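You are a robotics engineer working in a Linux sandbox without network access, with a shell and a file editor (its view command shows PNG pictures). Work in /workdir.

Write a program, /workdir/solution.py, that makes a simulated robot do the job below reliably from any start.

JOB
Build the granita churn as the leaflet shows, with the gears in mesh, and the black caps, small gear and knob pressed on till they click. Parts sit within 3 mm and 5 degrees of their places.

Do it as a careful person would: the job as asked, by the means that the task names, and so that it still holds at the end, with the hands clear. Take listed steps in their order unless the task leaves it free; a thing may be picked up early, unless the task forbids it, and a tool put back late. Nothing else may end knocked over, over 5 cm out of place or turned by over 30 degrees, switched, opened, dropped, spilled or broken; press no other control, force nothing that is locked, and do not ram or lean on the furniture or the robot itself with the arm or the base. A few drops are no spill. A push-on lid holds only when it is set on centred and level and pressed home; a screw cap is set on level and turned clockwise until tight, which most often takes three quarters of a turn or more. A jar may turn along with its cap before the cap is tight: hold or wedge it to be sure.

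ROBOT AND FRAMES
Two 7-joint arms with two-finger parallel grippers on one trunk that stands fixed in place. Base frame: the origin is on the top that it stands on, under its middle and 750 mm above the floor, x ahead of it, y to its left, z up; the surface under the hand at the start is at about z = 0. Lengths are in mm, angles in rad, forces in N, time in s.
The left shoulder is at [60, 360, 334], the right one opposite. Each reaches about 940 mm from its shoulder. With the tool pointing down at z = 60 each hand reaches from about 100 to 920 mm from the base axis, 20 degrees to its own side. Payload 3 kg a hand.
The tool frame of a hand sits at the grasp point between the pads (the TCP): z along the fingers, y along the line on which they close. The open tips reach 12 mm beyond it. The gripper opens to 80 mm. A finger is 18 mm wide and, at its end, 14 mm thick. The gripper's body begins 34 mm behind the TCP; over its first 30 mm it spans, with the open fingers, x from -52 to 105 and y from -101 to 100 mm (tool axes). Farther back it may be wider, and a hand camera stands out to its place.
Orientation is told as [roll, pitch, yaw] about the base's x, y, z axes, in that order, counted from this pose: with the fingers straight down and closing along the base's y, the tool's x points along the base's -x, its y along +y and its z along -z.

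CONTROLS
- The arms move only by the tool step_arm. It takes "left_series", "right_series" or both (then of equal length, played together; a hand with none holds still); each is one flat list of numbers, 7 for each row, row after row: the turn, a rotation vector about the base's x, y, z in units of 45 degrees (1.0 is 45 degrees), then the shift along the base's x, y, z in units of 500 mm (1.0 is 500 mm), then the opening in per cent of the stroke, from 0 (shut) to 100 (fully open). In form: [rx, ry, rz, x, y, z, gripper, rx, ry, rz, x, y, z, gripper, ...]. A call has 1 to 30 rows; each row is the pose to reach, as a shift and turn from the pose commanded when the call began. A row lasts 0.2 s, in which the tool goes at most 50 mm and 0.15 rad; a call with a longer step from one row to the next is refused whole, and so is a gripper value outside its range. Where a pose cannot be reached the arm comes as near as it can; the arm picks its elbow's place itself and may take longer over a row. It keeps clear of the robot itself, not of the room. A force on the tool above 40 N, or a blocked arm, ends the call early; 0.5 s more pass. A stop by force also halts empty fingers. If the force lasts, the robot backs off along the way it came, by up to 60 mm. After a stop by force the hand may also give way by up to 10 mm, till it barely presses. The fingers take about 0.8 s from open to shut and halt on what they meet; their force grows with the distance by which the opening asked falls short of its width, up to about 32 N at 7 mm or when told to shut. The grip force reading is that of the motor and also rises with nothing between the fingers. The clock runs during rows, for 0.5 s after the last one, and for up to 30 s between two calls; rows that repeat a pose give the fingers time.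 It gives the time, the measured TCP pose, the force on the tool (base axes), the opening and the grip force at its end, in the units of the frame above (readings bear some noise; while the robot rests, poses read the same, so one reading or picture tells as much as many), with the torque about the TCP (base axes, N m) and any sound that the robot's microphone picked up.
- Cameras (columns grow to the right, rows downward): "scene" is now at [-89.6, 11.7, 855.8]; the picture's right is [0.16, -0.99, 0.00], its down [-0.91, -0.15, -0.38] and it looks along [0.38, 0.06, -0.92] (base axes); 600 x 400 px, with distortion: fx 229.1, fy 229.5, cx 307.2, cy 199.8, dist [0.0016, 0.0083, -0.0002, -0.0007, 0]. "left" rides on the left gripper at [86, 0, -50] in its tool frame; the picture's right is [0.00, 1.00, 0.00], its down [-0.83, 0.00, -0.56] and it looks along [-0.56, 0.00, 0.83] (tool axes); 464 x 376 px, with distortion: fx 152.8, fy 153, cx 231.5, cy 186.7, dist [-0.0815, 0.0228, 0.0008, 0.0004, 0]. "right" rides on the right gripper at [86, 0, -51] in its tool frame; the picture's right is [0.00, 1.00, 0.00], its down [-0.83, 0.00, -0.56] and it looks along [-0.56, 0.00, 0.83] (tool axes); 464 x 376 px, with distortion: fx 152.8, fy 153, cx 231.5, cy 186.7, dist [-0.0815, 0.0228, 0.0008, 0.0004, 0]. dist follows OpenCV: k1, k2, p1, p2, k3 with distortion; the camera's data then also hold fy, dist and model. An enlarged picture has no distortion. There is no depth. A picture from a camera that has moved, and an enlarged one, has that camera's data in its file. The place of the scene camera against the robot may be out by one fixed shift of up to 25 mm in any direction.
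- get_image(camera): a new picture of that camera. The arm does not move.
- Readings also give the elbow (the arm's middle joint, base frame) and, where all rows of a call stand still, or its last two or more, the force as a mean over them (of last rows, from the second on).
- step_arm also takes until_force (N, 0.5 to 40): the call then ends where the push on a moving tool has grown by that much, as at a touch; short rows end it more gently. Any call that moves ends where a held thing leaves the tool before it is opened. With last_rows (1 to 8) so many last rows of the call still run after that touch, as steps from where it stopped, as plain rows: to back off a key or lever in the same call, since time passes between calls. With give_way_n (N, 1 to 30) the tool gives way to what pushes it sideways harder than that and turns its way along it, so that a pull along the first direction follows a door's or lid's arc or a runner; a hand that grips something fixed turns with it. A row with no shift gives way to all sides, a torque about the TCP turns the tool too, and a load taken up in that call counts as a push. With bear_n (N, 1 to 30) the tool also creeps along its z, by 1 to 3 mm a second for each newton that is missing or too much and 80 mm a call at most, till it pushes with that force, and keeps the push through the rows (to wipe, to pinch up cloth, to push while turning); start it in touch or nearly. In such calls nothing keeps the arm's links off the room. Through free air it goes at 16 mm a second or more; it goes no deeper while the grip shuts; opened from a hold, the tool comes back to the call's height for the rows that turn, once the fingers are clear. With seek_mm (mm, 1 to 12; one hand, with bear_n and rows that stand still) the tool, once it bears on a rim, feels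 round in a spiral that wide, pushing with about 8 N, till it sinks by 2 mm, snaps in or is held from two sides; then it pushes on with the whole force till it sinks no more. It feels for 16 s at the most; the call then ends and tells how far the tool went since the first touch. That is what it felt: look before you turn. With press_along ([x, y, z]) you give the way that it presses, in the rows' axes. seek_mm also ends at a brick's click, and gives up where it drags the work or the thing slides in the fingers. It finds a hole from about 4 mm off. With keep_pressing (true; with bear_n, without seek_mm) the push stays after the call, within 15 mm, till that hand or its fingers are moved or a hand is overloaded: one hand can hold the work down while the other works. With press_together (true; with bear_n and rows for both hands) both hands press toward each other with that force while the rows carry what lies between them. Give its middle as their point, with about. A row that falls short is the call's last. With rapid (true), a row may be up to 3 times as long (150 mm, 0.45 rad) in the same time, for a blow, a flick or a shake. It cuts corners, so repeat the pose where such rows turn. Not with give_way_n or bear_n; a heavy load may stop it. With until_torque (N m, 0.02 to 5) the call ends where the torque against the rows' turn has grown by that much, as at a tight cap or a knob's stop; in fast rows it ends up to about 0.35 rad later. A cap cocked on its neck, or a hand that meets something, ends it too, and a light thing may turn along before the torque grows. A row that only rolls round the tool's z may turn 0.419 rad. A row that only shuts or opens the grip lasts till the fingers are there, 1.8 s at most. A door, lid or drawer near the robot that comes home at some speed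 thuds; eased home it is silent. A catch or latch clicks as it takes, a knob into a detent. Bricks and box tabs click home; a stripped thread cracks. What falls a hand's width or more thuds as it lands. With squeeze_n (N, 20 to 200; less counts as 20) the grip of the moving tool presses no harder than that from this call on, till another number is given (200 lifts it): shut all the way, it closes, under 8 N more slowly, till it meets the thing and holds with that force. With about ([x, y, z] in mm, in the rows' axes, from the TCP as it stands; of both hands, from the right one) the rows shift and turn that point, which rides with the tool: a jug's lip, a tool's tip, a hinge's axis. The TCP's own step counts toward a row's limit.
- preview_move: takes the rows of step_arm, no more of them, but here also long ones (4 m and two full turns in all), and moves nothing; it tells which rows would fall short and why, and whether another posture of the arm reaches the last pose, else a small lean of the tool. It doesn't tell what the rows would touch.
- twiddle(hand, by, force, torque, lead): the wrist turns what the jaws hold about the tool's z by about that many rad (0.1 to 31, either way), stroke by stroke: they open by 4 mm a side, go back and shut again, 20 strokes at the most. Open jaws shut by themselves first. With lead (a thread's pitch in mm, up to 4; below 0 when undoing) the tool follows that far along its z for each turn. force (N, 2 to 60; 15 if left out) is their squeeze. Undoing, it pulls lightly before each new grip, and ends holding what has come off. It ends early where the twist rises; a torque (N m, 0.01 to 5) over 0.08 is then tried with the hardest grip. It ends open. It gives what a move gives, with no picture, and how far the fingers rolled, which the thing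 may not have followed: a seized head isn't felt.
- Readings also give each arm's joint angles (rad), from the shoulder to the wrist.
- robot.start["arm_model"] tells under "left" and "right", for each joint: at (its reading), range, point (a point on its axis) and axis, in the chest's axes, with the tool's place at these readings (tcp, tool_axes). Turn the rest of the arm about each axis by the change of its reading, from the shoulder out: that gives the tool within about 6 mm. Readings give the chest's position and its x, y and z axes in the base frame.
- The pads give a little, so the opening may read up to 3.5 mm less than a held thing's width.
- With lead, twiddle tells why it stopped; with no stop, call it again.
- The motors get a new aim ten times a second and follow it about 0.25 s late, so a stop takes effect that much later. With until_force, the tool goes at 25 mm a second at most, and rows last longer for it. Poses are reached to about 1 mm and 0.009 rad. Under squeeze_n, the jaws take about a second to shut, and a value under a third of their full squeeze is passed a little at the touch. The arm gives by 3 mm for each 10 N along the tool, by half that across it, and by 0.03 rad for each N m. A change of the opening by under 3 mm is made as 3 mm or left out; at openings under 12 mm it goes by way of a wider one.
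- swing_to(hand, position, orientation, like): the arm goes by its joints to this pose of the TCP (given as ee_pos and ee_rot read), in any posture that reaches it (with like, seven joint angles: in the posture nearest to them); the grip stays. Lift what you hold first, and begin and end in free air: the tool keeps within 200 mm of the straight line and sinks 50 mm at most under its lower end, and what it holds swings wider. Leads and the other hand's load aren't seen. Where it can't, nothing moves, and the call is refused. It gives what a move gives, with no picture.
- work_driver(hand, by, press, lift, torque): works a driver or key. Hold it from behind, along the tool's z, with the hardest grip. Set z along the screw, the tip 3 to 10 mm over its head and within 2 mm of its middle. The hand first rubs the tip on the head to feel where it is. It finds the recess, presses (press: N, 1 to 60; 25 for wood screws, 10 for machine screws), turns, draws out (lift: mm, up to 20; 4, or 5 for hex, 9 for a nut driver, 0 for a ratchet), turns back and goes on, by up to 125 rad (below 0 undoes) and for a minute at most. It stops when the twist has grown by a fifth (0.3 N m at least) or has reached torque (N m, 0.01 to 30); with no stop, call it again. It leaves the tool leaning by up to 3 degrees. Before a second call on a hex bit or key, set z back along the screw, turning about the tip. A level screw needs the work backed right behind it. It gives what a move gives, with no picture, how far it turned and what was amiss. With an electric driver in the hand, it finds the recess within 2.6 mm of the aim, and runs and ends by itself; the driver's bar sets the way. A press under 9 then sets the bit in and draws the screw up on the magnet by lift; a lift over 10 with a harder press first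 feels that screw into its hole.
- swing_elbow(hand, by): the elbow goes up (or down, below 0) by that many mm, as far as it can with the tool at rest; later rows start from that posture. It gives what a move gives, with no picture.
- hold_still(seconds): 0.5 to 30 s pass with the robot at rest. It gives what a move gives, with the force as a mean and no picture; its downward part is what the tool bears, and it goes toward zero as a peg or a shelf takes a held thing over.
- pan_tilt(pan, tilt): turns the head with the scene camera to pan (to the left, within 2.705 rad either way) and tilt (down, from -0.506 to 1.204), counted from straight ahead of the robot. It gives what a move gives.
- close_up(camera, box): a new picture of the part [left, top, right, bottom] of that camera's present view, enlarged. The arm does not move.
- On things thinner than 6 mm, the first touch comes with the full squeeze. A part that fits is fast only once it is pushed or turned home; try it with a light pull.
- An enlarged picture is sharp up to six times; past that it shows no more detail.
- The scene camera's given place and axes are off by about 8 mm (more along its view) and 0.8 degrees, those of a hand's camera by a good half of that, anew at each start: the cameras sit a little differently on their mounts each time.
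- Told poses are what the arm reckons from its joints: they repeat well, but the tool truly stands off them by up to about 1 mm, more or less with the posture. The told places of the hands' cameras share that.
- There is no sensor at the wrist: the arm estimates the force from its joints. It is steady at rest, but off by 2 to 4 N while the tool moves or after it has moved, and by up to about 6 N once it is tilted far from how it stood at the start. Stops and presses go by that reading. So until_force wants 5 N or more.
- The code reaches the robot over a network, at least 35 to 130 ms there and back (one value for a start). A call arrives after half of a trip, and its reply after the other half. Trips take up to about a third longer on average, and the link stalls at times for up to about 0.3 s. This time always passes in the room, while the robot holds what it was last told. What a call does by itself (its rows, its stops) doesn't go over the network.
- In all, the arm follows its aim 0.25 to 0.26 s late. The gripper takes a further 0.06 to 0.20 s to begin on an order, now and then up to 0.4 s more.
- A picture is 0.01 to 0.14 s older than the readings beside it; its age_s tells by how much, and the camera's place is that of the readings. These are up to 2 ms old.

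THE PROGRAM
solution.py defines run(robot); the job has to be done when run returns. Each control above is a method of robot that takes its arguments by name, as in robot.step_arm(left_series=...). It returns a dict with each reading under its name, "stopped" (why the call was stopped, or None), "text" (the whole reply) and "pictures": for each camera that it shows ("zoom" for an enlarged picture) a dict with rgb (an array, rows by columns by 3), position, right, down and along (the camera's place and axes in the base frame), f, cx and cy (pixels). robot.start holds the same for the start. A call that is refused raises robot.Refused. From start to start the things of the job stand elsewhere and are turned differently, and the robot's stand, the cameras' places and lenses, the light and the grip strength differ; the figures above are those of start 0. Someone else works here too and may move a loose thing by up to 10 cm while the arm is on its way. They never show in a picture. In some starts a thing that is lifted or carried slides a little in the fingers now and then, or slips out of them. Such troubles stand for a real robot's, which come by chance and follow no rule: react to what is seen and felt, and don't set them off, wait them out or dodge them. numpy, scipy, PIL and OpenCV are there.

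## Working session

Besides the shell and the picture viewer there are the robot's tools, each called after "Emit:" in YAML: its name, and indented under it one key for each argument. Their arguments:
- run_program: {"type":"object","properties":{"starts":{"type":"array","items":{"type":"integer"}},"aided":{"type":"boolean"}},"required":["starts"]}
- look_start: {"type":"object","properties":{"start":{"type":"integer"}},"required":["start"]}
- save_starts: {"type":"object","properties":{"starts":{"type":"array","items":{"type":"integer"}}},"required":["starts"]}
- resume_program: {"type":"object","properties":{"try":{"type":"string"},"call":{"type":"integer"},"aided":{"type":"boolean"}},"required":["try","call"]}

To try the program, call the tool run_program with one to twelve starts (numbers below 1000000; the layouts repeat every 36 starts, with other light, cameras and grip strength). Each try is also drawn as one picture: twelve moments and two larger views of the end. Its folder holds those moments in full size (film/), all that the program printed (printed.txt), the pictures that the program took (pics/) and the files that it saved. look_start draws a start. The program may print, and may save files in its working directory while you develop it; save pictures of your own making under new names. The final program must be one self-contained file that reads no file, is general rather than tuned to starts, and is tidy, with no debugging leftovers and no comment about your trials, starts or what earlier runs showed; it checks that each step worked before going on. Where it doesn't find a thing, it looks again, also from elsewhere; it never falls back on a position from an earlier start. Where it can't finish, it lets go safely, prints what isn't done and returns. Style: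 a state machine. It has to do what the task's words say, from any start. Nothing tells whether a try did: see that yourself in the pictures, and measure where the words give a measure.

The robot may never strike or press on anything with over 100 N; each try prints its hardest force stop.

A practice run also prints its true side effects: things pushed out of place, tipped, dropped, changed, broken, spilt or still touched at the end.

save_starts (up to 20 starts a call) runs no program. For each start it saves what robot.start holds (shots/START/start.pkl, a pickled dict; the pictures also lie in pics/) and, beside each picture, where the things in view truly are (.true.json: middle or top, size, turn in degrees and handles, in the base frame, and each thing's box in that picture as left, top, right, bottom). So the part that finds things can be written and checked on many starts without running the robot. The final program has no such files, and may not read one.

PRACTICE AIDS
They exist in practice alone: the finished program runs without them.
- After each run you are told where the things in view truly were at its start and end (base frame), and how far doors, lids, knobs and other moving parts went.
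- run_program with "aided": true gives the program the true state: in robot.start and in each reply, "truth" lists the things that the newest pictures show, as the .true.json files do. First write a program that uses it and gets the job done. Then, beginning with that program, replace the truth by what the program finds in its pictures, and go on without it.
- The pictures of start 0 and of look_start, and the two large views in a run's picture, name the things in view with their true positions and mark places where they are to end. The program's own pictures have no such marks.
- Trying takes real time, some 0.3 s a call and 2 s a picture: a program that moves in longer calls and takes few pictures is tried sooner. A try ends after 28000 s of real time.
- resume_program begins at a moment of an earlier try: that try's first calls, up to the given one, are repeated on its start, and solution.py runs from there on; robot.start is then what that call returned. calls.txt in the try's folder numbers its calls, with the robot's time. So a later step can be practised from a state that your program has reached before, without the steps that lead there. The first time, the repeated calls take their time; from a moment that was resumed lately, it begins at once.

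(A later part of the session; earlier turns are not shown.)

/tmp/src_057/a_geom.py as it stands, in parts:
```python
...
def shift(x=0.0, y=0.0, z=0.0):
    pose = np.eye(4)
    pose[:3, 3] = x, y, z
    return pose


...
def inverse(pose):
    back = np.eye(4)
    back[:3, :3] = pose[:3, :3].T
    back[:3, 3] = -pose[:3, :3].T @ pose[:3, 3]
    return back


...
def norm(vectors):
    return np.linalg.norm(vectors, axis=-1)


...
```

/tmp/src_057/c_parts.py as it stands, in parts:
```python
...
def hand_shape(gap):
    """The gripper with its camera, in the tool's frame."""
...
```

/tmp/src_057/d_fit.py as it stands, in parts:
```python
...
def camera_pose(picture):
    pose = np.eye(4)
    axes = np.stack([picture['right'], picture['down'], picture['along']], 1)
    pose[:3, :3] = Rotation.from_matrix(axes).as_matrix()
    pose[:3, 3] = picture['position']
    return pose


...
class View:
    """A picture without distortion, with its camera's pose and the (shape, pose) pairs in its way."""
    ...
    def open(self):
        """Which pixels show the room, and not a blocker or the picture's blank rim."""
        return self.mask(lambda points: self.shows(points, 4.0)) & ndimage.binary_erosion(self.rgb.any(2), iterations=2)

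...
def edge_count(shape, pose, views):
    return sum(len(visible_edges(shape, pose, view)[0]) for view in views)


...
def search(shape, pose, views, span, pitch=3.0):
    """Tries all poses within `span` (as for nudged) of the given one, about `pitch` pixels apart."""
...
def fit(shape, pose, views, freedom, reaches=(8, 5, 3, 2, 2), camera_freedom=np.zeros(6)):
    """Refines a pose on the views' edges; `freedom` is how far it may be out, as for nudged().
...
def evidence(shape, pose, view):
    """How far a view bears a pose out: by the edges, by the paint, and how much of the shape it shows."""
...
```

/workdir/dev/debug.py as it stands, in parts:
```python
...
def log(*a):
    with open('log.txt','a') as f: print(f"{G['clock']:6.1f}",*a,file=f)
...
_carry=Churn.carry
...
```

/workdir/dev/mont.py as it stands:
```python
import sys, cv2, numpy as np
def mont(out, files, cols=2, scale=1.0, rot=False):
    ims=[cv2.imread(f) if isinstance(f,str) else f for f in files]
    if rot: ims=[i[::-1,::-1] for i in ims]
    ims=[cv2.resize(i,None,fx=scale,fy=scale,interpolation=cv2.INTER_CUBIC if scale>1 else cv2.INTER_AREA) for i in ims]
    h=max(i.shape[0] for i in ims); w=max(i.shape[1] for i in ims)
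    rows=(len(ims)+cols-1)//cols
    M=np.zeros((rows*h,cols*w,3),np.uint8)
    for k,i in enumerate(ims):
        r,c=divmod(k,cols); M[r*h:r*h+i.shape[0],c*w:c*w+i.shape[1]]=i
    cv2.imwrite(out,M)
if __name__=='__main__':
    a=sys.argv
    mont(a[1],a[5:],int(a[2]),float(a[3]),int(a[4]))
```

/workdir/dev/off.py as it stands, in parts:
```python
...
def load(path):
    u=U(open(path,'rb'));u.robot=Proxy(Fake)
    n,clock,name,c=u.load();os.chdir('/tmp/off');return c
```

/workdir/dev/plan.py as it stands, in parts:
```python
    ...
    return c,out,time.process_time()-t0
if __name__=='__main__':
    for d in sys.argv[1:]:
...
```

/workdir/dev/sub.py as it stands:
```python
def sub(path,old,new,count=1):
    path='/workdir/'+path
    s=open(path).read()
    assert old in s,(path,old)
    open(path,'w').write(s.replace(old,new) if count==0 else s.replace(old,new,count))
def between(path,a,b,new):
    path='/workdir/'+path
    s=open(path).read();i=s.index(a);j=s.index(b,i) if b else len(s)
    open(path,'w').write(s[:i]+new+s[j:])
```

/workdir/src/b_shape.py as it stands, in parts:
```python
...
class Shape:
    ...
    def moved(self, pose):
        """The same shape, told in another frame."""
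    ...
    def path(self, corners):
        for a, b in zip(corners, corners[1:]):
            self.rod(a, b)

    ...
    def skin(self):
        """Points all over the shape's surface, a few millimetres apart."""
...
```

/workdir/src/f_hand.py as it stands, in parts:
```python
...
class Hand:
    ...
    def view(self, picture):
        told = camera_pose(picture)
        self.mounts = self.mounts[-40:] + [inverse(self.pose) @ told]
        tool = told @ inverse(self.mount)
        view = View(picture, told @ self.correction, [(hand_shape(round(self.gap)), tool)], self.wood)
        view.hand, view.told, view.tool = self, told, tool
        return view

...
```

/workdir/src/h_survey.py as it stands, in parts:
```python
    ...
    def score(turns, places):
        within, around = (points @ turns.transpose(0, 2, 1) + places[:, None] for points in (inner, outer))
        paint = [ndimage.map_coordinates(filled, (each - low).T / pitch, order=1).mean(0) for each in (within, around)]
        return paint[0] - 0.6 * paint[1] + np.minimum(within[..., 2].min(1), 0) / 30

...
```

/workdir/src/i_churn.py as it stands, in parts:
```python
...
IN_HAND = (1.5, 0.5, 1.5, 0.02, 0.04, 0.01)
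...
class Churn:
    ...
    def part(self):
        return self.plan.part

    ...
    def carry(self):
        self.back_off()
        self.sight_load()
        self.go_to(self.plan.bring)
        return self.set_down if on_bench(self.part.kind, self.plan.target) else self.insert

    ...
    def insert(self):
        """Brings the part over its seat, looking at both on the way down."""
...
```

View /tmp/m1.png

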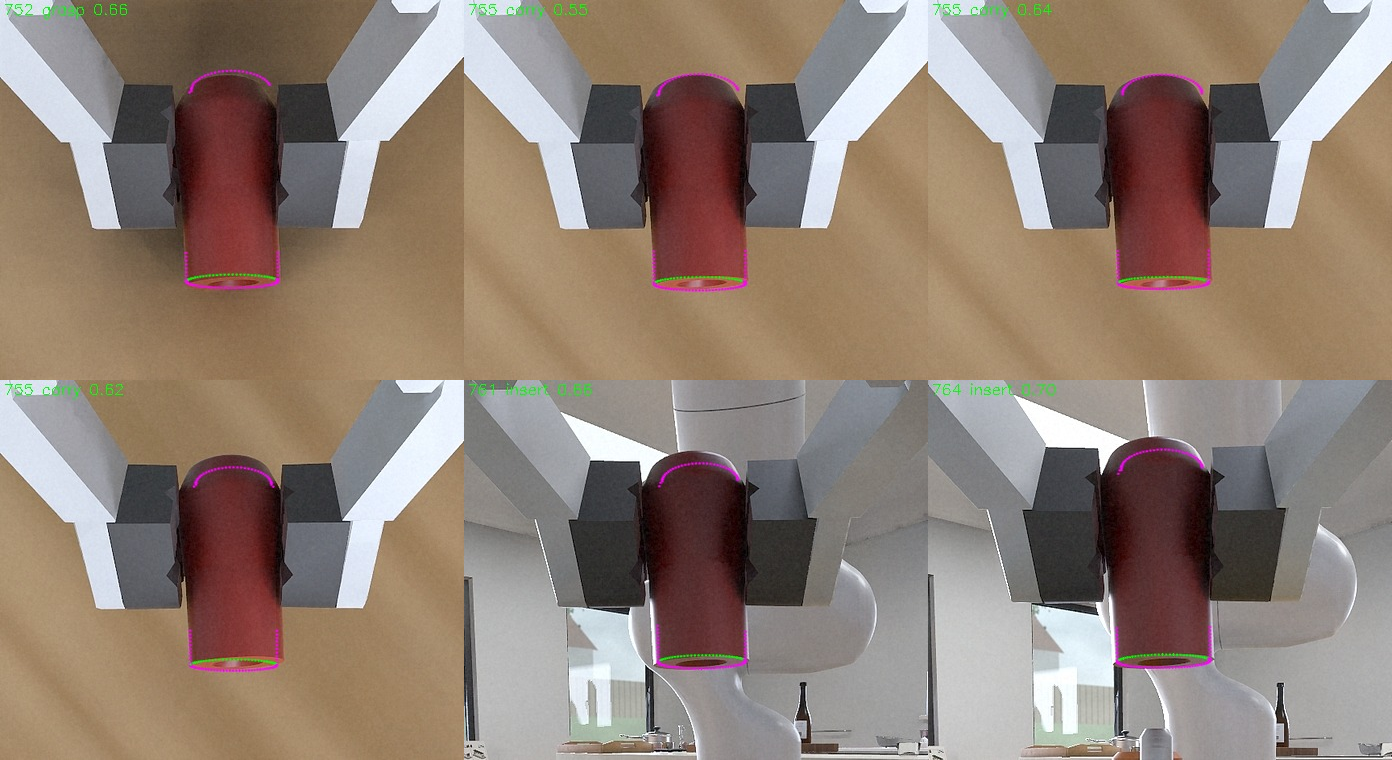

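```bash
cd /workdir; cat > dev/slides.py <<'E'
import glob,re,sys
for f in sorted(sum((glob.glob(f'runs/{r}_start*/log.txt') for r in sys.argv[1:]),[])):
    L=open(f).read().splitlines();kind=state='';clar=None;i=0
    while i<len(L):
        l=L[i]
        m=re.search(r'STATE (\w+) \d+ (.*) calls',l)
        if m: state,kind=m.groups()
        if 'fit fit_load' in l:
            j=i
            while j<len(L) and 'fit fit_load' in L[j]: j+=1
            s=[float(x.split()[-1]) for x in L[i:j]]
            if state in('grasp','retake'): clar=s[0]
            elif len(s)>1:
                before=re.search(r'HELD off.*?(\[.*?\]) tilt (.*)',L[i-1]);after=None
                for k in range(j,min(j+14,len(L))):
                    if 'HELD off' in L[k]: after=re.search(r'HELD off.*?(\[.*?\]) tilt (.*)',L[k]);break
                    if 'STATE release' in L[k] or 'TROUBLE' in L[k]: break
                acc=max(s[1:])>s[0]+0.06
                if acc or before or after:
                    print(f.split('/')[1][:3],f.split('start')[1][:3],l.split()[0],kind[:7],state[:5],'cl',clar,'s',s[0],'oth',max(s[1:]),s[1:].index(max(s[1:])),'ACC' if acc else '   ',before and before.groups(),'->',after and after.groups())
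            i=j
        else: i+=1
E
python3 dev/slides.py 054 055 056 057 | sed 's/  */ /g' | cut -c1-170
```

```text
054 216 790.7 knob inser cl 0.82 s 0.77 oth 0.85 0 ACC None -> ('[ 1. 0.5 -0.4]', '2 5')
054 217 175.4 chiller carry cl 1.0 s 0.88 oth 0.9 0 None -> ('[-0.8 -1.2 4.2]', '0 0')
054 217 179.2 chiller inser cl 1.0 s 0.82 oth 0.91 1 ACC None -> ('[-0.8 -1.2 4.2]', '0 0')
054 217 183.4 chiller inser cl 1.0 s 0.78 oth 1.0 0 ACC ('[-0.4 -0.2 3.9]', '1 0') -> None
054 217 280.6 chiller inser cl 1.0 s 0.89 oth 0.98 0 ACC None -> None
054 223 175.1 chiller inser cl 0.91 s 0.78 oth 0.81 1 None -> ('[-0.1 -2.1 8.2]', '1 0')
054 223 177.1 chiller inser cl 0.91 s 0.75 oth 0.86 3 ACC None -> ('[-0.1 -2.1 8.2]', '1 0')
054 223 619.4 small g inser cl 0.92 s 0.83 oth 0.89 0 ACC None -> None
054 227 217.2 chiller inser cl 0.8 s 0.55 oth 0.96 1 ACC ('[-1.4 0.5 -3.9]', '0 1') -> None
054 227 671.9 large g carry cl 0.77 s 0.35 oth 0.75 0 ACC ('[ 0.1 0.5 -4.4]', '1 0') -> None
054 228 236.8 chiller inser cl 1.0 s 0.71 oth 0.96 0 ACC ('[-0. -0.8 -6.7]', '0 0') -> None
054 228 279.2 chiller carry cl 0.82 s 0.76 oth 0.84 0 ACC ('[-0.9 0.1 -3.8]', '1 0') -> None
054 229 253.2 chiller inser cl 1.0 s 0.78 oth 0.69 3 None -> ('[ 0.9 -0.5 -3. ]', '0 0')
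054 229 257.7 chiller inser cl 1.0 s 0.65 oth 1.0 0 ACC ('[ 0.9 -0.5 -3. ]', '0 0') -> None
054 229 399.8 lid inser cl 0.85 s 0.48 oth 0.9 2 ACC ('[ 0.2 0.3 -5.3]', '1 0') -> None
054 229 482.8 bridge inser cl 0.97 s 0.87 oth 0.94 0 ACC ('[ 0.1 0.7 -3. ]', '0 0') -> None
054 229 720.7 large g inser cl 0.77 s 0.69 oth 0.78 0 ACC None -> None
055 231 503.1 cap inser cl 0.84 s 0.65 oth 0.76 0 ACC None -> ('[-0.4 -0.1 -0.3]', '0 3')
055 232 535.6 bridge carry cl 0.97 s 0.72 oth 0.96 1 ACC ('[-0.6 0.2 -3.7]', '1 1') -> None
055 233 176.9 chiller inser cl 0.83 s 0.77 oth 0.79 1 None -> ('[-0.3 -1.7 8.6]', '0 0')
055 233 180.9 chiller inser cl 0.83 s 0.78 oth 0.88 3 ACC None -> ('[-0.3 -1.7 8.6]', '0 0')
055 233 743.7 cap inser cl 0.95 s 0.88 oth 0.97 0 ACC None -> ('[ 0.7 -0.2 -0.7]', '0 3')
055 236 341.8 can carry cl 0.96 s 0.83 oth 0.96 0 ACC None -> None
055 236 748.6 knob carry cl 0.85 s 0.78 oth 0.85 0 ACC None -> ('[ 0.2 -0.2 -0.2]', '1 6')
055 236 754.2 knob inser cl 0.85 s 0.79 oth 0.81 0 ('[ 0.2 -0.2 -0.2]', '1 6') -> ('[ 0.1 -0.1 -0.1]', '1 6')
055 238 122.1 chiller carry cl 0.91 s 0.82 oth 0.96 0 ACC None -> None
055 238 625.0 small g carry cl 0.85 s 0.75 oth 0.75 0 None -> ('[ 1.6 1.7 -0.3]', '0 0')
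055 238 627.4 small g inser cl 0.85 s 0.73 oth 0.73 0 None -> ('[ 1.6 1.7 -0.3]', '0 0')
055 238 629.1 small g inser cl 0.85 s 0.69 oth 0.6 0 ('[ 1.6 1.7 -0.3]', '0 0') -> ('[ 1.8 1.9 -0.4]', '0 0')
055 239 388.4 chiller inser cl 0.82 s 0.67 oth 0.81 0 ACC None -> None
056 240 199.7 chiller inser cl 1.0 s 0.46 oth 0.86 0 ACC ('[-0.2 -2.1 -4.3]', '1 0') -> None
056 240 393.9 paddle carry cl 0.89 s 0.84 oth 0.9 0 ACC None -> None
056 240 497.5 bridge carry cl 0.98 s 0.82 oth 0.82 0 ('[-2.5 -0.7 0.5]', '1 0') -> None
056 241 170.8 chiller carry cl 1.0 s 0.93 oth 1.0 0 ACC None -> None
056 242 182.6 chiller inser cl 0.98 s 0.85 oth 0.87 0 None -> ('[-1.9 -1.8 0.5]', '1 0')
056 242 187.1 chiller inser cl 0.98 s 0.92 oth 0.91 0 None -> ('[-1.9 -1.8 0.5]', '1 0')
056 242 192.3 chiller lower cl 0.98 s 0.92 oth 0.94 0 ('[-1.5 -2.5 0.2]', '1 0') -> ('[-1.1 -4.7 1.2]', '3 0')
056 242 211.2 chiller lower cl 0.98 s 0.86 oth 0.98 3 ACC ('[-1.1 -4.7 1.2]', '3 0') -> ('[-1.3 -1.1 8. ]', '3 3')
056 242 230.2 chiller lower cl 0.98 s 0.68 oth 0.93 0 ACC ('[-1.3 -1.1 8. ]', '3 3') -> None
056 242 270.9 chiller carry cl 0.98 s 0.73 oth 0.81 3 ACC None -> ('[-1.1 -1.2 8.7]', '1 1')
056 242 272.3 chiller inser cl 0.98 s 0.74 oth 0.76 1 ('[-1.1 -1.2 8.7]', '1 1') -> ('[-1.1 -1.1 8.6]', '1 1')
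056 242 276.9 chiller inser cl 0.98 s 0.75 oth 0.82 2 ACC ('[-0.6 -1.8 8.6]', '1 0') -> None
056 242 326.4 chiller inser cl 0.92 s 0.72 oth 0.77 3 None -> ('[1.5 0.4 8.8]', '1 1')
056 242 328.5 chiller inser cl 0.92 s 0.75 oth 0.84 3 ACC None -> ('[1.5 0.4 8.8]', '1 1')
056 242 415.7 chiller inser cl 1.0 s 0.75 oth 0.93 0 ACC None -> None
056 242 884.8 knob carry cl 0.9 s 0.78 oth 0.82 0 None -> ('[ 0.5 1. -0.6]', '2 5')
056 242 889.5 knob inser cl 0.9 s 0.79 oth 0.93 0 ACC None -> ('[ 0.5 1. -0.6]', '2 5')
056 242 892.4 knob inser cl 0.9 s 0.83 oth 0.77 0 ('[0. 0.7 0.1]', '4 0') -> ('[0.1 1.1 0.1]', '4 0')
056 243 295.5 chiller inser cl 1.0 s 0.77 oth 0.74 0 None -> ('[-0.3 0. 2.2]', '0 0')
056 243 297.5 chiller inser cl 1.0 s 0.81 oth 0.94 1 ACC None -> ('[-0.3 0. 2.2]', '0 0')
056 244 610.4 cap carry cl 0.92 s 0.65 oth 0.81 0 ACC ('[ 2.6 -0.8 0.2]', '1 0') -> ('[-0.6 0. 0.4]', '0 3')
056 244 615.5 cap inser cl 0.92 s 0.84 oth 0.73 0 ('[-0.6 0. 0.4]', '0 3') -> ('[ 0.6 -0. 0.4]', '0 4')
056 244 617.3 cap inser cl 0.92 s 0.87 oth 0.77 0 ('[0.2 0.3 0.4]', '4 0') -> ('[0.2 0.3 0.4]', '4 0')
056 245 123.6 chiller carry cl 0.97 s 0.66 oth 1.0 0 ACC ('[ 1.1 -0.2 -7.4]', '0 0') -> None
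056 245 413.4 chiller inser cl 1.0 s 0.72 oth 0.95 1 ACC None -> None
056 245 762.1 small g inser cl 0.88 s 0.43 oth 0.69 2 ACC ('[-0.8 -1.3 -5.9]', '0 0') -> None
056 246 174.8 chiller inser cl 1.0 s 0.9 oth 0.87 0 None -> ('[-0.2 -2.2 0.4]', '1 0')
056 246 178.4 chiller inser cl 1.0 s 0.94 oth 0.93 0 None -> ('[-0.2 -2.2 0.4]', '1 0')
056 246 663.6 cap carry cl 0.83 s 0.79 oth 0.83 0 None -> ('[-0.1 2.1 0.7]', '1 1')
056 246 702.1 cap carry cl 0.89 s 0.74 oth 0.74 0 None -> ('[ 0.6 -0.9 0.6]', '0 3')
056 246 708.4 cap inser cl 0.89 s 0.76 oth 0.75 0 None -> ('[ 0.6 -0.9 0.6]', '0 3')
056 246 889.2 knob carry cl 0.59 s 0.36 oth 0.36 4 ('[-1. -0.6 0.6]', '92 88') -> ('[-0.8 0.1 -0. ]', '92 88')
056 246 901.1 knob set_d cl 0.59 s 0.39 oth 0.46 0 ACC ('[-0.8 0.1 -0. ]', '92 88') -> None
057 248 742.7 cap inser cl 0.84 s 0.7 oth 0.74 0 None -> ('[-2.6 -0.7 0.6]', '0 1')
057 251 182.0 chiller inser cl 1.0 s 0.78 oth 0.93 0 ACC None -> None
057 251 528.3 bridge carry cl 0.99 s 0.95 oth 0.93 0 None -> ('[ 0.1 -1.8 1.2]', '0 1')
057 251 537.5 bridge inser cl 0.99 s 0.91 oth 0.91 0 ('[ 0.1 -0.9 2.1]', '0 0') -> None
057 251 662.0 small g carry cl 0.28 s 0.23 oth 0.35 0 ACC None -> ('[-1.3 1.1 1.3]', '1 11')
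057 251 755.1 knob carry cl 0.66 s 0.55 oth 0.64 0 ACC None -> ('[ 3.6 5.9 -1.9]', '3 1')
057 251 761.4 knob inser cl 0.66 s 0.59 oth 0.66 0 ACC None -> ('[ 3.6 5.9 -1.9]', '3 1')
057 251 947.0 knob carry cl 0.65 s 0.58 oth 0.58 0 ('[ 4.5 -1.2 -0.7]', '86 88') -> ('[ 0. -3.5 -1.1]', '86 87')
057 251 952.0 knob set_d cl 0.65 s 0.53 oth 0.61 0 ACC ('[ 0. -3.5 -1.1]', '86 87') -> None
057 252 535.0 cap carry cl 0.98 s 0.87 oth 0.93 0 ACC None -> None
057 252 574.5 cap carry cl 0.96 s 0.72 oth 0.74 0 None -> ('[ 0.4 -0.7 0.4]', '0 3')
057 252 582.3 cap inser cl 0.96 s 0.74 oth 0.72 0 None -> ('[ 0.4 -0.7 0.4]', '0 3')
057 252 583.7 cap inser cl 0.96 s 0.74 oth 0.83 0 ACC ('[ 0.9 -0.2 0.6]', '3 0') -> None
057 254 129.8 chiller carry cl 0.86 s 0.78 oth 0.8 1 None -> ('[-0.9 -0.3 2.9]', '0 1')
057 254 133.8 chiller inser cl 0.86 s 0.8 oth 0.87 1 ACC None -> ('[-0.9 -0.3 2.9]', '0 1')
057 254 136.5 chiller inser cl 0.86 s 0.71 oth 0.82 0 ACC ('[-1.8 -0. 2.2]', '1 0') -> None
057 257 121.4 chiller carry cl 1.0 s 0.87 oth 0.98 0 ACC None -> None
057 257 300.4 chiller inser cl 0.99 s 0.81 oth 0.89 0 ACC None -> None
057 257 572.0 cap carry cl 0.98 s 0.82 oth 0.4 0 ('[ 1.3 1.8 -0.2]', '0 0') -> None
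057 258 322.5 chiller inser cl 0.84 s 0.77 oth 0.88 2 ACC None -> ('[0.1 1.8 7.9]', '0 0')
057 261 317.5 chiller carry cl 0.85 s 0.81 oth 0.81 0 None -> ('[-0.5 0.8 -5.4]', '1 0')
057 261 319.7 chiller inser cl 0.85 s 0.55 oth 0.7 1 ACC ('[-0.5 0.8 -5.4]', '1 0') -> None
```

```bash
cd /workdir; ls runs/057_start251/ ; ls runs/057_start251/pics | sed -n '1,6p;400,410p'; ls runs/057_start251/pics | wc -l; sed -n 578,590p runs/057_start251/calls.txt | cut -c1-150; cat dev/off.py; cat dev/lib.py | head -60; f=$(ls runs/057_start251/pics/*.json | sed -n 200p); cat $f | head -40
```

```text
calls.txt
ck
cloud.png
dbg
film
film.png
log.txt
pics
printed.txt
solution.py
views.pkl
000_left.json
000_left.png
000_right.json
000_right.png
000_scene.json
000_scene.png
641_zoom.png
642_zoom.json
642_zoom.png
647_zoom.json
647_zoom.png
658_zoom.json
658_zoom.png
659_zoom.json
659_zoom.png
662_zoom.json
662_zoom.png
474
578 751.0 s step_arm
579 752.2 s step_arm
580 752.4 s close_up
581 753.6 s step_arm
582 755.1 s step_arm
583 755.2 s close_up
584 758.9 s swing_to
585 761.4 s swing_to
586 761.6 s preview_move
587 761.7 s close_up
588 762.1 s close_up
589 762.3 s close_up
590 764.5 s step_arm
import sys,os
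sys.path.insert(0,'/workdir/dev')
os.makedirs('/tmp/off',exist_ok=True)
from debug import *
import debug
class Fake:
    start=None
    class Refused(Exception): pass
G['offline']=True
def load(path):
    u=U(open(path,'rb'));u.robot=Proxy(Fake)
    n,clock,name,c=u.load();os.chdir('/tmp/off');return c
import glob,sys,pickle
sys.path.insert(0,'/workdir/dev')
for _f in sorted(glob.glob('/workdir/src/*.py')):
    exec(compile(open(_f).read(),_f,'exec'))
from mont import mont
def tool_of(state,h):
    T=np.eye(4);T[:3,:3]=Rotation.from_euler('xyz',state[h+'_ee_rot']).as_matrix();T=T@POINTING_DOWN;T[:3,3]=state[h+'_ee_pos'];return T
def overlay(view,items,scale=1,flip=True,spacing=4,text=''):
    im=(255*(view.rgb[:,:,::-1]/255.)**0.75).astype(np.uint8)
    im=cv2.resize(im,None,fx=scale,fy=scale,interpolation=cv2.INTER_CUBIC)
    for shape,pose in items:
        pts,n,ex=visible_edges(shape,pose,view,spacing)
        for u,e in zip((view.project(carry(pose,pts))+0.5)*scale-0.5,ex):
            cv2.circle(im,(int(round(u[0]*16)),int(round(u[1]*16))),10,(255,0,255) if e.any() else (0,255,0),-1,cv2.LINE_AA,4)
    if flip: im=im[::-1,::-1].copy()
    if text: cv2.putText(im,text,(3,14),0,0.5,(0,255,0),1)
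    return im
def ba(build,dims,free_dims,poses,obs,mounts,pose_free=(0,1,5),reaches=(12,8,5,3,2,2,1.5),verbose=True,mount_sig=(5,5,5,.01,.01,.01),view_sig=None):
    """obs: (view, told camera pose, mount key or None, pose index). dims measured with poses and mounts."""
    dims=dict(dims);poses=[p.copy() for p in poses];mounts=dict(mounts)
    fm=[k for k in mounts if mount_sig is not None]
    tot={k:np.zeros(6) for k in mounts}
    vo=[np.zeros(6) for o in obs]
    for reach in reaches:
        n=len(free_dims)+len(poses)*len(pose_free)+6*len(fm);n0=n
        if view_sig is not None: n+=6*len(obs)
        J=[];r=[];w=[];vi=[]
        shape=build(dims); alt=[build({**dims,k:dims[k]+1e-3}) for k in free_dims]
        for io,(v,told,mk,pi) in enumerate(obs):
            v.pose=nudged(told@mounts[mk],vo[io]);pose=poses[pi]
            eye=carry(inverse(pose),origin(v.pose));sp=5*v.pixel_size(origin(pose))*1.00137
            P,D=shape.edges(eye,sp);keep=v.shows(carry(pose,P));keep[keep]=~shape.hides(P[keep],eye)
            if not keep.any(): continue
            P=P[keep];px=v.project(carry(pose,P));N,EX=edge_normals(shape,pose,v,P,D[keep])
            off,s=nearest_edges(v,px,N,EX,reach);j=np.zeros((len(P),n));c=0
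            for a in alt:
                P2=a.edges(eye,sp)[0]
                if len(P2)==len(keep): j[:,c]=((v.project(carry(pose,P2[keep]))-px)*N).sum(1)/1e-3
                c+=1
            for k,ax in enumerate(pose_free):
                j[:,c+pi*len(pose_free)+k]=((v.project(carry(nudged(pose,np.eye(6)[ax]*1e-4),P))-px)*N).sum(1)/1e-4
            c+=len(poses)*len(pose_free);p0=v.pose
            for ax in range(6):
                v.pose=nudged(p0,np.eye(6)[ax]*1e-4);d=((v.project(carry(pose,P))-px)*N).sum(1)/1e-4
                if mk in fm: j[:,c+6*fm.index(mk)+ax]=d
                if view_sig is not None: j[:,n0+6*io+ax]=d
            v.pose=p0;J.append(j);r.append(off);w.append(s);vi.append(np.full(len(s),io))
        J=np.vstack(J);r=np.concatenate(r);w=np.concatenate(w);vi=np.concatenate(vi)
        pr=np.full(n,1e-2);x0=np.zeros(n);c=len(free_dims)+len(poses)*len(pose_free)
        pr[:len(free_dims)]=0.5
        for i,k in enumerate(fm): pr[c+6*i:c+6*i+6]=1/np.array(mount_sig)**2;x0[c+6*i:c+6*i+6]=tot[k]
        if view_sig is not None: pr[n0:]=np.tile(10/np.array(view_sig)**2,len(obs));x0[n0:]=np.concatenate(vo)
        x=np.zeros(n)
        for wd in reach*np.array([.6,.4,.3,.25,.25]):
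            t=w/(1+((r-J@x)/wd)**2)**2;H=J.T*t@J+np.diag(pr);x=np.linalg.solve(H,J.T*t@r-pr*x0)
        for i,k in enumerate(free_dims): dims[k]+=x[i]
        for i in range(len(poses)):
            s=np.zeros(6);s[list(pose_free)]=x[len(free_dims)+i*len(pose_free):][:len(pose_free)];poses[i]=nudged(poses[i],s)
        for i,k in enumerate(fm): mounts[k]=nudged(mounts[k],x[c+6*i:c+6*i+6]);tot[k]+=x[c+6*i:c+6*i+6]
        if view_sig is not None:
{"position": [497.8, 80.4, 173.8], "right": [0.7726, -0.6348, -0.0021], "down": [-0.0459, -0.0591, 0.9972], "along": [-0.6332, -0.7703, -0.0749], "f": 179.1, "cx": 228.5, "cy": 239.1, "age_s": 0.053}
```

```bash
cd /workdir; a=$(ls runs/057_start258/dbg/0322.5_*); b=$(ls runs/055_start233/dbg/0180.9_*); c=$(ls runs/056_start242/dbg/0270.9_*); python3 dev/mont.py /tmp/m1.png 3 1 0 $(echo $a | cut -d' ' -f1) $(echo $b | cut -d' ' -f1) $(echo $c | cut -d' ' -f1) $(echo $a | cut -d' ' -f4) $(echo $b | cut -d' ' -f5) $(echo $c | cut -d' ' -f5)
```

```text
(no output)
```

View /tmp/m1.png

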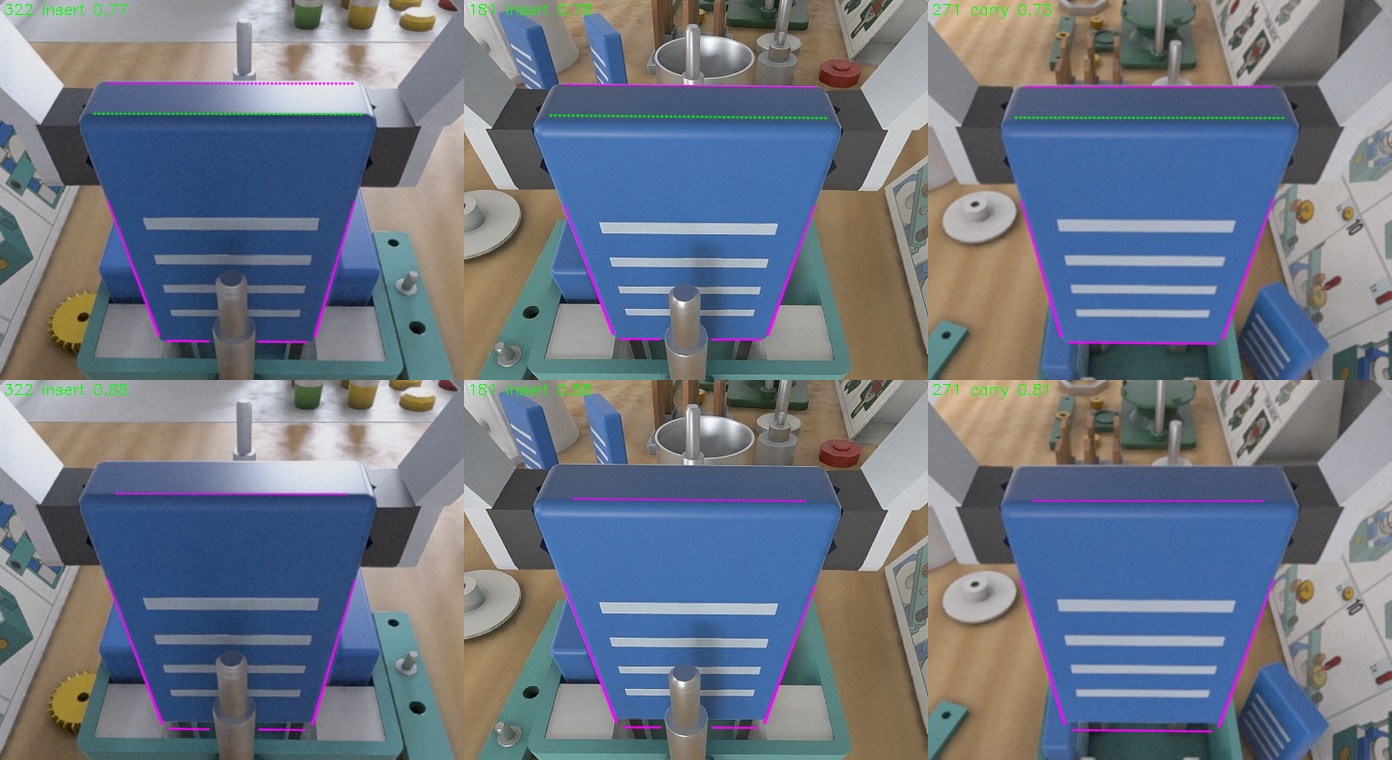

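```bash
cd /workdir; cat > dev/holdset.py <<'E'
"""Samples of held parts: (run, clock, kind, picture, camera pose, tool, gap, wood, local as seen at the grasp, clarity, real slide?)"""
import sys,os,glob,re,json,pickle
sys.path.insert(0,'/workdir/dev')
from off import *
out=[]
for d in sorted(sum((glob.glob(f'/workdir/runs/{r}_start*') for r in sys.argv[1:]),[])):
    L=open(d+'/log.txt').read().splitlines()
    calls={int(l.split()[0]):l.split()[-1] for l in open(d+'/calls.txt') if l.split()[0].isdigit()}
    st=[(i,l.split()) for i,l in enumerate(L) if ' STATE ' in l]
    for k,(i,w) in enumerate(st):
        if w[2]!='carry' or st[k-1][1][2]!='grasp' or k+2>=len(st) or st[k+1][1][2]!='insert': continue
        n0,n1,n2=int(w[-1]),int(st[k+1][1][-1]),int(st[k+2][1][-1])
        seg=L[i:st[k+2][0]]
        try: c=load(f'{d}/ck/{n0:04d}_carry.pkl')
        except Exception as e: print('skip',d,n0,e);continue
        hand=c.hand;local=c.part.local@inverse(c.bias)
        # was there a real slide: an offset that was logged before any re-fit was accepted
        real=None;j=0;accepted=False
        while j<len(seg):
            if 'HELD off' in seg[j] and not accepted:
                e=np.array(re.search(r'\[(.*?)\]',seg[j]).group(1).split(),float)
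                if norm(e)>2.2: real=e;break
            if 'fit fit_load' in seg[j]:
                s=[]
                while j<len(seg) and 'fit fit_load' in seg[j]: s.append(float(seg[j].split()[-1]));j+=1
                accepted|=len(s)>1 and max(s[1:])>s[0]+0.055
            else: j+=1
        zooms=[n for n in range(n0+1,n2+1) if calls.get(n)=='close_up']
        firsts=[n for n in zooms if n-1 not in zooms][:3]
        for n in [n0]+firsts:
            f=f'{d}/pics/{n:03d}_zoom'
            if not os.path.exists(f+'.png'): continue
            pic=json.load(open(f+'.json'));pic['rgb']=cv2.imread(f+'.png')[...,::-1].copy()
            told=camera_pose(pic)
            out.append(dict(run=d[14:],n=n,first=n==n0,kind=c.part.kind.name,pic=f,pose=told@hand.correction,tool=told@inverse(hand.mount),gap=hand.gap,wood=hand.wood,local=local,clarity=c.clarity,real=real,hold=(d[14:],n0),down0=c.plan.fetch.poses[2][2,:3]))
pickle.dump(out,open('/tmp/holdset.pkl','wb'));print(len(out),collections.Counter(o['kind'] for o in out),sum(o['real'] is not None for o in out))
E
time python3 dev/holdset.py 054 055 056 057
```

```text
411 Counter({'chiller pack': 121, 'cap': 59, 'bridge': 39, 'small gear': 38, 'paddle': 36, 'can': 32, 'lid': 30, 'large gear': 30, 'knob': 26}) 41
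real	0m3.735s
user	0m3.417s
sys	0m0.219s
```

```bash
cd /workdir; ls runs/057_start251/pics | grep png | tr '\n' ' ' | cut -c1-100; echo; ls runs/057_start251/pics | grep png | awk -F_ '$1>540 && $1<600' | tr '\n' ' '; echo; awk '$1>565 && $1<615 && /close_up/ {print $1}' runs/057_start251/calls.txt | tr '\n' ' '; grep -c preview runs/057_start251/calls.txt;  awk '$1<580' runs/057_start251/calls.txt | grep -c preview; head -3 runs/057_start251/calls.txt; ls runs/057_start251/pics | tail -2;  tail -3 runs/057_start251/calls.txt; grep -c "close_up\|get_image" runs/057_start251/calls.txt
```

```text
000_left.png 000_right.png 000_scene.png 006_zoom.png 007_right.png 009_zoom.png 011_right.png 013_z

542_zoom.png 545_zoom.png 550_zoom.png 553_zoom.png 557_zoom.png 558_zoom.png 560_zoom.png 561_zoom.png 565_zoom.png 572_zoom.png 573_zoom.png 575_zoom.png 576_zoom.png 580_zoom.png 583_zoom.png 587_zoom.png 590_zoom.png 594_zoom.png 595_zoom.png 
567 568 573 576 580 583 587 588 589 591 592 593 598 608 609 612 613 34
27
1 1.9 s step_arm
2 2.8 s step_arm
3 5.1 s swing_to
787_zoom.json
787_zoom.png
733 1017.7 s close_up
734 1020.7 s swing_to
735 1023.2 s swing_to
234
```

```bash
cd /workdir; python3 - <<'E'
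import sys;sys.path.insert(0,'dev')
from sub import sub
sub('dev/holdset.py',"    st=[(i,l.split())","    files=sorted((f[:-4] for f in glob.glob(d+'/pics/*.png') if '/000_' not in f),key=lambda f:int(os.path.basename(f).split('_')[0]));shots=[n for n in sorted(calls) if calls[n] in('close_up','get_image')]\n    if len(files)!=len(shots): print('count',d,len(files),len(shots));continue\n    files=dict(zip(shots,files))\n    st=[(i,l.split())")
sub('dev/holdset.py',"f=f'{d}/pics/{n:03d}_zoom'","f=files[n]")
E
time python3 dev/holdset.py 054 055 056 057
cat > dev/holdfit.py <<'E'
"""All hypotheses of sight_load for each sample, with true and displaced starts."""
import sys,json,pickle
sys.path.insert(0,'/workdir/dev')
from lib import *
cv2.setNumThreads(1)
KINDS={k.name:k for k in list(globals().values()) if isinstance(k,Kind)}
S=pickle.load(open('/tmp/holdset.pkl','rb'));part=int(sys.argv[1]);out=[]
def view_of(s):
    pic=json.load(open(s['pic']+'.json'));pic['rgb']=cv2.imread(s['pic']+'.png')[...,::-1].copy()
    v=View(pic,s['pose'].copy(),[(hand_shape(round(s['gap'])),s['tool'])],s['wood']);v.tool=s['tool'];return v
def fit_load(shape,view,local):
    tool,support=fit(shape.moved(local),view.tool,[view],IN_HAND,(8,5,3,2,2));seen=inverse(view.tool)@tool@local
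    pose=view.tool@seen
    return dict(seen=seen,support=support,count=edge_count(shape,pose,[view]),ev=evidence(shape,pose,view))
if __name__=='__main__':
  for i,s in enumerate(S):
    if i%2!=part or s['real'] is not None: continue
    shape=KINDS[s['kind']].shape;v=view_of(s);dice=np.random.default_rng(i)
    if s['first']: out.append((i,'first',s['local'],[fit_load(shape,v,s['local'])]));continue
    for mode in ('still','slid') if i%4<2 else ('still',):
        last=s['local']
        if mode=='slid': last=shift(*(v.tool[2,:3] if dice.random()<.5 else s['down0'])*dice.uniform(3,8))@last
        found=search(shape.moved(last),v.tool,[v],(8,0,10,0,.25,0))
        starts=[np.eye(4),inverse(v.tool)@found]+[shift(*-v.tool[2,:3]*k) for k in (3,6,9,12)]
        out.append((i,mode,last,[fit_load(shape,v,st@last) for st in starts]))
  pickle.dump(out,open(f'/tmp/holdfit{part}.pkl','wb'))
E
export OMP_NUM_THREADS=1 OPENBLAS_NUM_THREADS=1; time (python3 dev/holdfit.py 0 & python3 dev/holdfit.py 1; wait)
```

```text
Traceback (most recent call last):
  File "/workdir/dev/holdset.py", line 34, in <module>
    f=files[n]
      ~~~~~^^^
KeyError: 356

real	0m0.945s
user	0m1.078s
sys	0m0.060s

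real	0m40.677s
user	1m13.302s
sys	0m2.453s
```

```bash
cd /workdir; python3 - <<'E'
import sys;sys.path.insert(0,'dev')
from sub import sub
sub('dev/holdset.py',"for n in [n0]+firsts:","n0=max(n for n in shots if n<=n0)\n        for n in [n0]+firsts:")
E
python3 dev/holdset.py 054 055 056 057; export OMP_NUM_THREADS=1 OPENBLAS_NUM_THREADS=1; time (python3 dev/holdfit.py 0 & python3 dev/holdfit.py 1; wait)
cat > dev/holdrule.py <<'E'
import sys,pickle
sys.path.insert(0,'/workdir/dev')
from lib import *
KINDS={k.name:k for k in list(globals().values()) if isinstance(k,Kind)}
S=pickle.load(open('/tmp/holdset.pkl','rb'));R=sum((pickle.load(open(f'/tmp/holdfit{k}.pkl','rb')) for k in (0,1)),[])
first={S[i]['hold']:h[0] for i,m,_,h in R if m=='first'}
def err(s,seen):
    sh=KINDS[s['kind']].shape;p=np.array([(0,0,0),(0,0,sh.skin[:,2].max())])
    return norm(carry(seen,p)-carry(s['local'],p)).max()
def test(name,rule,show=False):
    res=collections.defaultdict(list)
    for i,m,last,h in R:
        if m=='first' or S[i]['hold'] not in first: continue
        s=S[i];k=rule(s,h,first[s['hold']],last);e=err(s,h[k]['seen'] if h[k]['support']>.4*s['clarity'] else last)
        res[m].append((e,s['kind'],min(err(s,x['seen']) for x in h)))
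        if show and e>2.5 and m==show: print('   ',s['run'],s['n'],s['kind'],round(e,1),'cl',round(s['clarity'],2),k,[(round(err(s,x['seen']),1),round(x['support'],2),x['count'],round(x['ev'][1],2)) for x in h[:1]+h[k:k+1]+[min(h,key=lambda x:err(s,x['seen']))]])
    print(f'{name:34}',*[f"{m}: n {len(v)} >1.5: {sum(e>1.5 for e,_,_ in v)} >2.5: {sum(e>2.5 for e,_,_ in v)} >5: {sum(e>5 for e,_,_ in v)} (best>2.5: {sum(b>2.5 for _,_,b in v)}) |" for m,v in sorted(res.items(),reverse=True)])
def by(score,margin,gate=0.04):
    def rule(s,h,f,last):
        if h[0]['support']>=s['clarity']-gate: return 0
        k=max(range(1,len(h)),key=lambda k:score(h[k],f));return k if score(h[k],f)>score(h[0],f)+margin else 0
    return rule
if __name__=='__main__':
    for m in (.06,.13): test(f'support {m}',by(lambda x,f:x['support'],m))
    for c in (0,.3,.5):
        for m in (.04,.08,.12): test(f'count-{c} {m}',by(lambda x,f:(x['support']-c)*x['count']/f['count'],m))
    for m in (.04,.08): test(f'supp*paint {m}',by(lambda x,f:x['support']*x['ev'][1],m))
    for w in (1,2,4):
        for m in (.06,.1): test(f'supp+{w}paint {m}',by(lambda x,f:x['support']+w*x['ev'][1],m))
E
python3 dev/holdrule.py
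```

```text
1460 Counter({'chiller pack': 448, 'cap': 224, 'knob': 116, 'can': 112, 'paddle': 112, 'lid': 112, 'bridge': 112, 'small gear': 112, 'large gear': 112}) 140
support 0.06                       still: n 990 >1.5: 43 >2.5: 10 >5: 6 (best>2.5: 0) | slid: n 330 >1.5: 23 >2.5: 4 >5: 1 (best>2.5: 0) |
support 0.13                       still: n 990 >1.5: 32 >2.5: 3 >5: 1 (best>2.5: 0) | slid: n 330 >1.5: 26 >2.5: 7 >5: 1 (best>2.5: 0) |
count-0 0.04                       still: n 990 >1.5: 42 >2.5: 8 >5: 3 (best>2.5: 0) | slid: n 330 >1.5: 21 >2.5: 4 >5: 2 (best>2.5: 0) |
count-0 0.08                       still: n 990 >1.5: 35 >2.5: 6 >5: 2 (best>2.5: 0) | slid: n 330 >1.5: 24 >2.5: 7 >5: 3 (best>2.5: 0) |
count-0 0.12                       still: n 990 >1.5: 30 >2.5: 3 >5: 2 (best>2.5: 0) | slid: n 330 >1.5: 28 >2.5: 11 >5: 6 (best>2.5: 0) |
count-0.3 0.04                     still: n 990 >1.5: 41 >2.5: 6 >5: 2 (best>2.5: 0) | slid: n 330 >1.5: 20 >2.5: 3 >5: 1 (best>2.5: 0) |
count-0.3 0.08                     still: n 990 >1.5: 36 >2.5: 5 >5: 2 (best>2.5: 0) | slid: n 330 >1.5: 21 >2.5: 4 >5: 1 (best>2.5: 0) |
count-0.3 0.12                     still: n 990 >1.5: 29 >2.5: 2 >5: 1 (best>2.5: 0) | slid: n 330 >1.5: 24 >2.5: 7 >5: 2 (best>2.5: 0) |
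count-0.5 0.04                     still: n 990 >1.5: 45 >2.5: 10 >5: 6 (best>2.5: 0) | slid: n 330 >1.5: 21 >2.5: 3 >5: 1 (best>2.5: 0) |
count-0.5 0.08                     still: n 990 >1.5: 36 >2.5: 5 >5: 1 (best>2.5: 0) | slid: n 330 >1.5: 22 >2.5: 4 >5: 1 (best>2.5: 0) |
count-0.5 0.12                     still: n 990 >1.5: 31 >2.5: 2 >5: 0 (best>2.5: 0) | slid: n 330 >1.5: 24 >2.5: 5 >5: 1 (best>2.5: 0) |
supp*paint 0.04                    still: n 990 >1.5: 47 >2.5: 12 >5: 3 (best>2.5: 0) | slid: n 330 >1.5: 23 >2.5: 7 >5: 1 (best>2.5: 0) |
supp*paint 0.08                    still: n 990 >1.5: 40 >2.5: 9 >5: 3 (best>2.5: 0) | slid: n 330 >1.5: 23 >2.5: 7 >5: 1 (best>2.5: 0) |
supp+1paint 0.06                   still: n 990 >1.5: 43 >2.5: 10 >5: 3 (best>2.5: 0) | slid: n 330 >1.5: 23 >2.5: 7 >5: 1 (best>2.5: 0) |
supp+1paint 0.1                    still: n 990 >1.5: 40 >2.5: 9 >5: 3 (best>2.5: 0) | slid: n 330 >1.5: 23 >2.5: 8 >5: 1 (best>2.5: 0) |
supp+2paint 0.06                   still: n 990 >1.5: 50 >2.5: 17 >5: 6 (best>2.5: 0) | slid: n 330 >1.5: 26 >2.5: 10 >5: 1 (best>2.5: 0) |
supp+2paint 0.1                    still: n 990 >1.5: 39 >2.5: 10 >5: 4 (best>2.5: 0) | slid: n 330 >1.5: 27 >2.5: 11 >5: 1 (best>2.5: 0) |
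supp+4paint 0.06                   still: n 990 >1.5: 68 >2.5: 33 >5: 16 (best>2.5: 0) | slid: n 330 >1.5: 38 >2.5: 21 >5: 6 (best>2.5: 0) |
supp+4paint 0.1                    still: n 990 >1.5: 56 >2.5: 27 >5: 12 (best>2.5: 0) | slid: n 330 >1.5: 43 >2.5: 26 >5: 7 (best>2.5: 0) |
real	3m31.145s
user	4m37.745s
sys	0m10.470s
```

```bash
cd /workdir; cat > /tmp/r.py <<'E'
import sys;sys.path.insert(0,'/workdir/dev')
from holdrule import *
def rule2(c,m,per,gate=0.04,norm_by='h0'):
    def rule(s,h,f,last):
        if h[0]['support']>=s['clarity']-gate: return 0
        sh=KINDS[s['kind']].shape
        def score(x,k):
            d=norm(carry(x['seen'],sh.skin[::10])-carry(last,sh.skin[::10])).max()
            return (x['support']-c)*x['count']/h[0]['count']-per*d-m*(k>0)
        return int(np.argmax([score(x,k) for k,x in enumerate(h)]))
    return rule
for c in (.3,.5):
  for m,per in ((.12,0),(.1,0),(.06,.005),(.04,.01),(.08,.005),(.06,.01),(0,.015),(0,.02)): test(f'{c} {m} {per}',rule2(c,m,per))
test('',rule2(.5,.06,.005),'still');test('',rule2(.5,.06,.005),'slid')
E
python3 /tmp/r.py
```

```text
0.3 0.12 0                         still: n 990 >1.5: 31 >2.5: 3 >5: 1 (best>2.5: 0) | slid: n 330 >1.5: 25 >2.5: 8 >5: 3 (best>2.5: 0) |
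0.3 0.1 0                          still: n 990 >1.5: 35 >2.5: 4 >5: 2 (best>2.5: 0) | slid: n 330 >1.5: 22 >2.5: 5 >5: 1 (best>2.5: 0) |
0.3 0.06 0.005                     still: n 990 >1.5: 35 >2.5: 4 >5: 1 (best>2.5: 0) | slid: n 330 >1.5: 19 >2.5: 4 >5: 1 (best>2.5: 0) |
0.3 0.04 0.01                      still: n 990 >1.5: 36 >2.5: 4 >5: 0 (best>2.5: 0) | slid: n 330 >1.5: 18 >2.5: 4 >5: 1 (best>2.5: 0) |
0.3 0.08 0.005                     still: n 990 >1.5: 35 >2.5: 4 >5: 1 (best>2.5: 0) | slid: n 330 >1.5: 20 >2.5: 5 >5: 1 (best>2.5: 0) |
0.3 0.06 0.01                      still: n 990 >1.5: 34 >2.5: 3 >5: 0 (best>2.5: 0) | slid: n 330 >1.5: 21 >2.5: 6 >5: 2 (best>2.5: 0) |
0.3 0 0.015                        still: n 990 >1.5: 45 >2.5: 5 >5: 0 (best>2.5: 0) | slid: n 330 >1.5: 18 >2.5: 3 >5: 1 (best>2.5: 0) |
0.3 0 0.02                         still: n 990 >1.5: 44 >2.5: 5 >5: 0 (best>2.5: 0) | slid: n 330 >1.5: 20 >2.5: 5 >5: 2 (best>2.5: 0) |
0.5 0.12 0                         still: n 990 >1.5: 32 >2.5: 3 >5: 0 (best>2.5: 0) | slid: n 330 >1.5: 24 >2.5: 6 >5: 1 (best>2.5: 0) |
0.5 0.1 0                          still: n 990 >1.5: 35 >2.5: 4 >5: 1 (best>2.5: 0) | slid: n 330 >1.5: 22 >2.5: 4 >5: 1 (best>2.5: 0) |
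0.5 0.06 0.005                     still: n 990 >1.5: 35 >2.5: 4 >5: 0 (best>2.5: 0) | slid: n 330 >1.5: 18 >2.5: 4 >5: 1 (best>2.5: 0) |
0.5 0.04 0.01                      still: n 990 >1.5: 36 >2.5: 4 >5: 0 (best>2.5: 0) | slid: n 330 >1.5: 18 >2.5: 4 >5: 1 (best>2.5: 0) |
0.5 0.08 0.005                     still: n 990 >1.5: 35 >2.5: 4 >5: 0 (best>2.5: 0) | slid: n 330 >1.5: 19 >2.5: 4 >5: 1 (best>2.5: 0) |
0.5 0.06 0.01                      still: n 990 >1.5: 35 >2.5: 4 >5: 0 (best>2.5: 0) | slid: n 330 >1.5: 19 >2.5: 4 >5: 1 (best>2.5: 0) |
0.5 0 0.015                        still: n 990 >1.5: 45 >2.5: 5 >5: 0 (best>2.5: 0) | slid: n 330 >1.5: 18 >2.5: 3 >5: 1 (best>2.5: 0) |
0.5 0 0.02                         still: n 990 >1.5: 44 >2.5: 5 >5: 0 (best>2.5: 0) | slid: n 330 >1.5: 18 >2.5: 4 >5: 1 (best>2.5: 0) |
    054_start217 135 chiller pack 3.6 cl 1.0 2 [(np.float64(0.9), 0.79, 131, 0.82), (np.float64(3.6), 0.91, 133, 0.77), (np.float64(0.9), 0.79, 131, 0.82)]
    056_start241 174 chiller pack 3.1 cl 0.97 1 [(np.float64(0.8), 0.85, 95, 0.83), (np.float64(3.1), 0.95, 95, 0.83), (np.float64(0.8), 0.85, 95, 0.83)]
    057_start251 506 small gear 3.5 cl 0.28 1 [(np.float64(0.4), 0.23, 124, 0.77), (np.float64(3.5), 0.43, 121, 0.7), (np.float64(0.4), 0.23, 124, 0.77)]
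    057_start251 591 knob 3.8 cl 0.66 1 [(np.float64(0.7), 0.56, 101, 0.93), (np.float64(3.8), 0.76, 73, 0.95), (np.float64(0.7), 0.56, 101, 0.93)]
                                   still: n 990 >1.5: 35 >2.5: 4 >5: 0 (best>2.5: 0) | slid: n 330 >1.5: 18 >2.5: 4 >5: 1 (best>2.5: 0) |
    054_start217 629 knob 3.1 cl 0.53 1 [(np.float64(4.8), 0.33, 95, 0.9), (np.float64(3.1), 0.87, 90, 0.95), (np.float64(0.5), 0.66, 88, 0.95)]
    054_start229 608 knob 3.4 cl 0.77 0 [(np.float64(3.4), 0.71, 95, 0.93), (np.float64(3.4), 0.71, 95, 0.93), (np.float64(0.3), 0.75, 94, 0.97)]
    057_start251 506 small gear 3.4 cl 0.28 0 [(np.float64(3.4), 0.25, 123, 0.76), (np.float64(3.4), 0.25, 123, 0.76), (np.float64(0.7), 0.22, 125, 0.77)]
    057_start254 269 can 7.3 cl 0.54 0 [(np.float64(7.3), 0.52, 199, 0.66), (np.float64(7.3), 0.52, 199, 0.66), (np.float64(0.8), 0.69, 221, 0.61)]
                                   still: n 990 >1.5: 35 >2.5: 4 >5: 0 (best>2.5: 0) | slid: n 330 >1.5: 18 >2.5: 4 >5: 1 (best>2.5: 0) |
```

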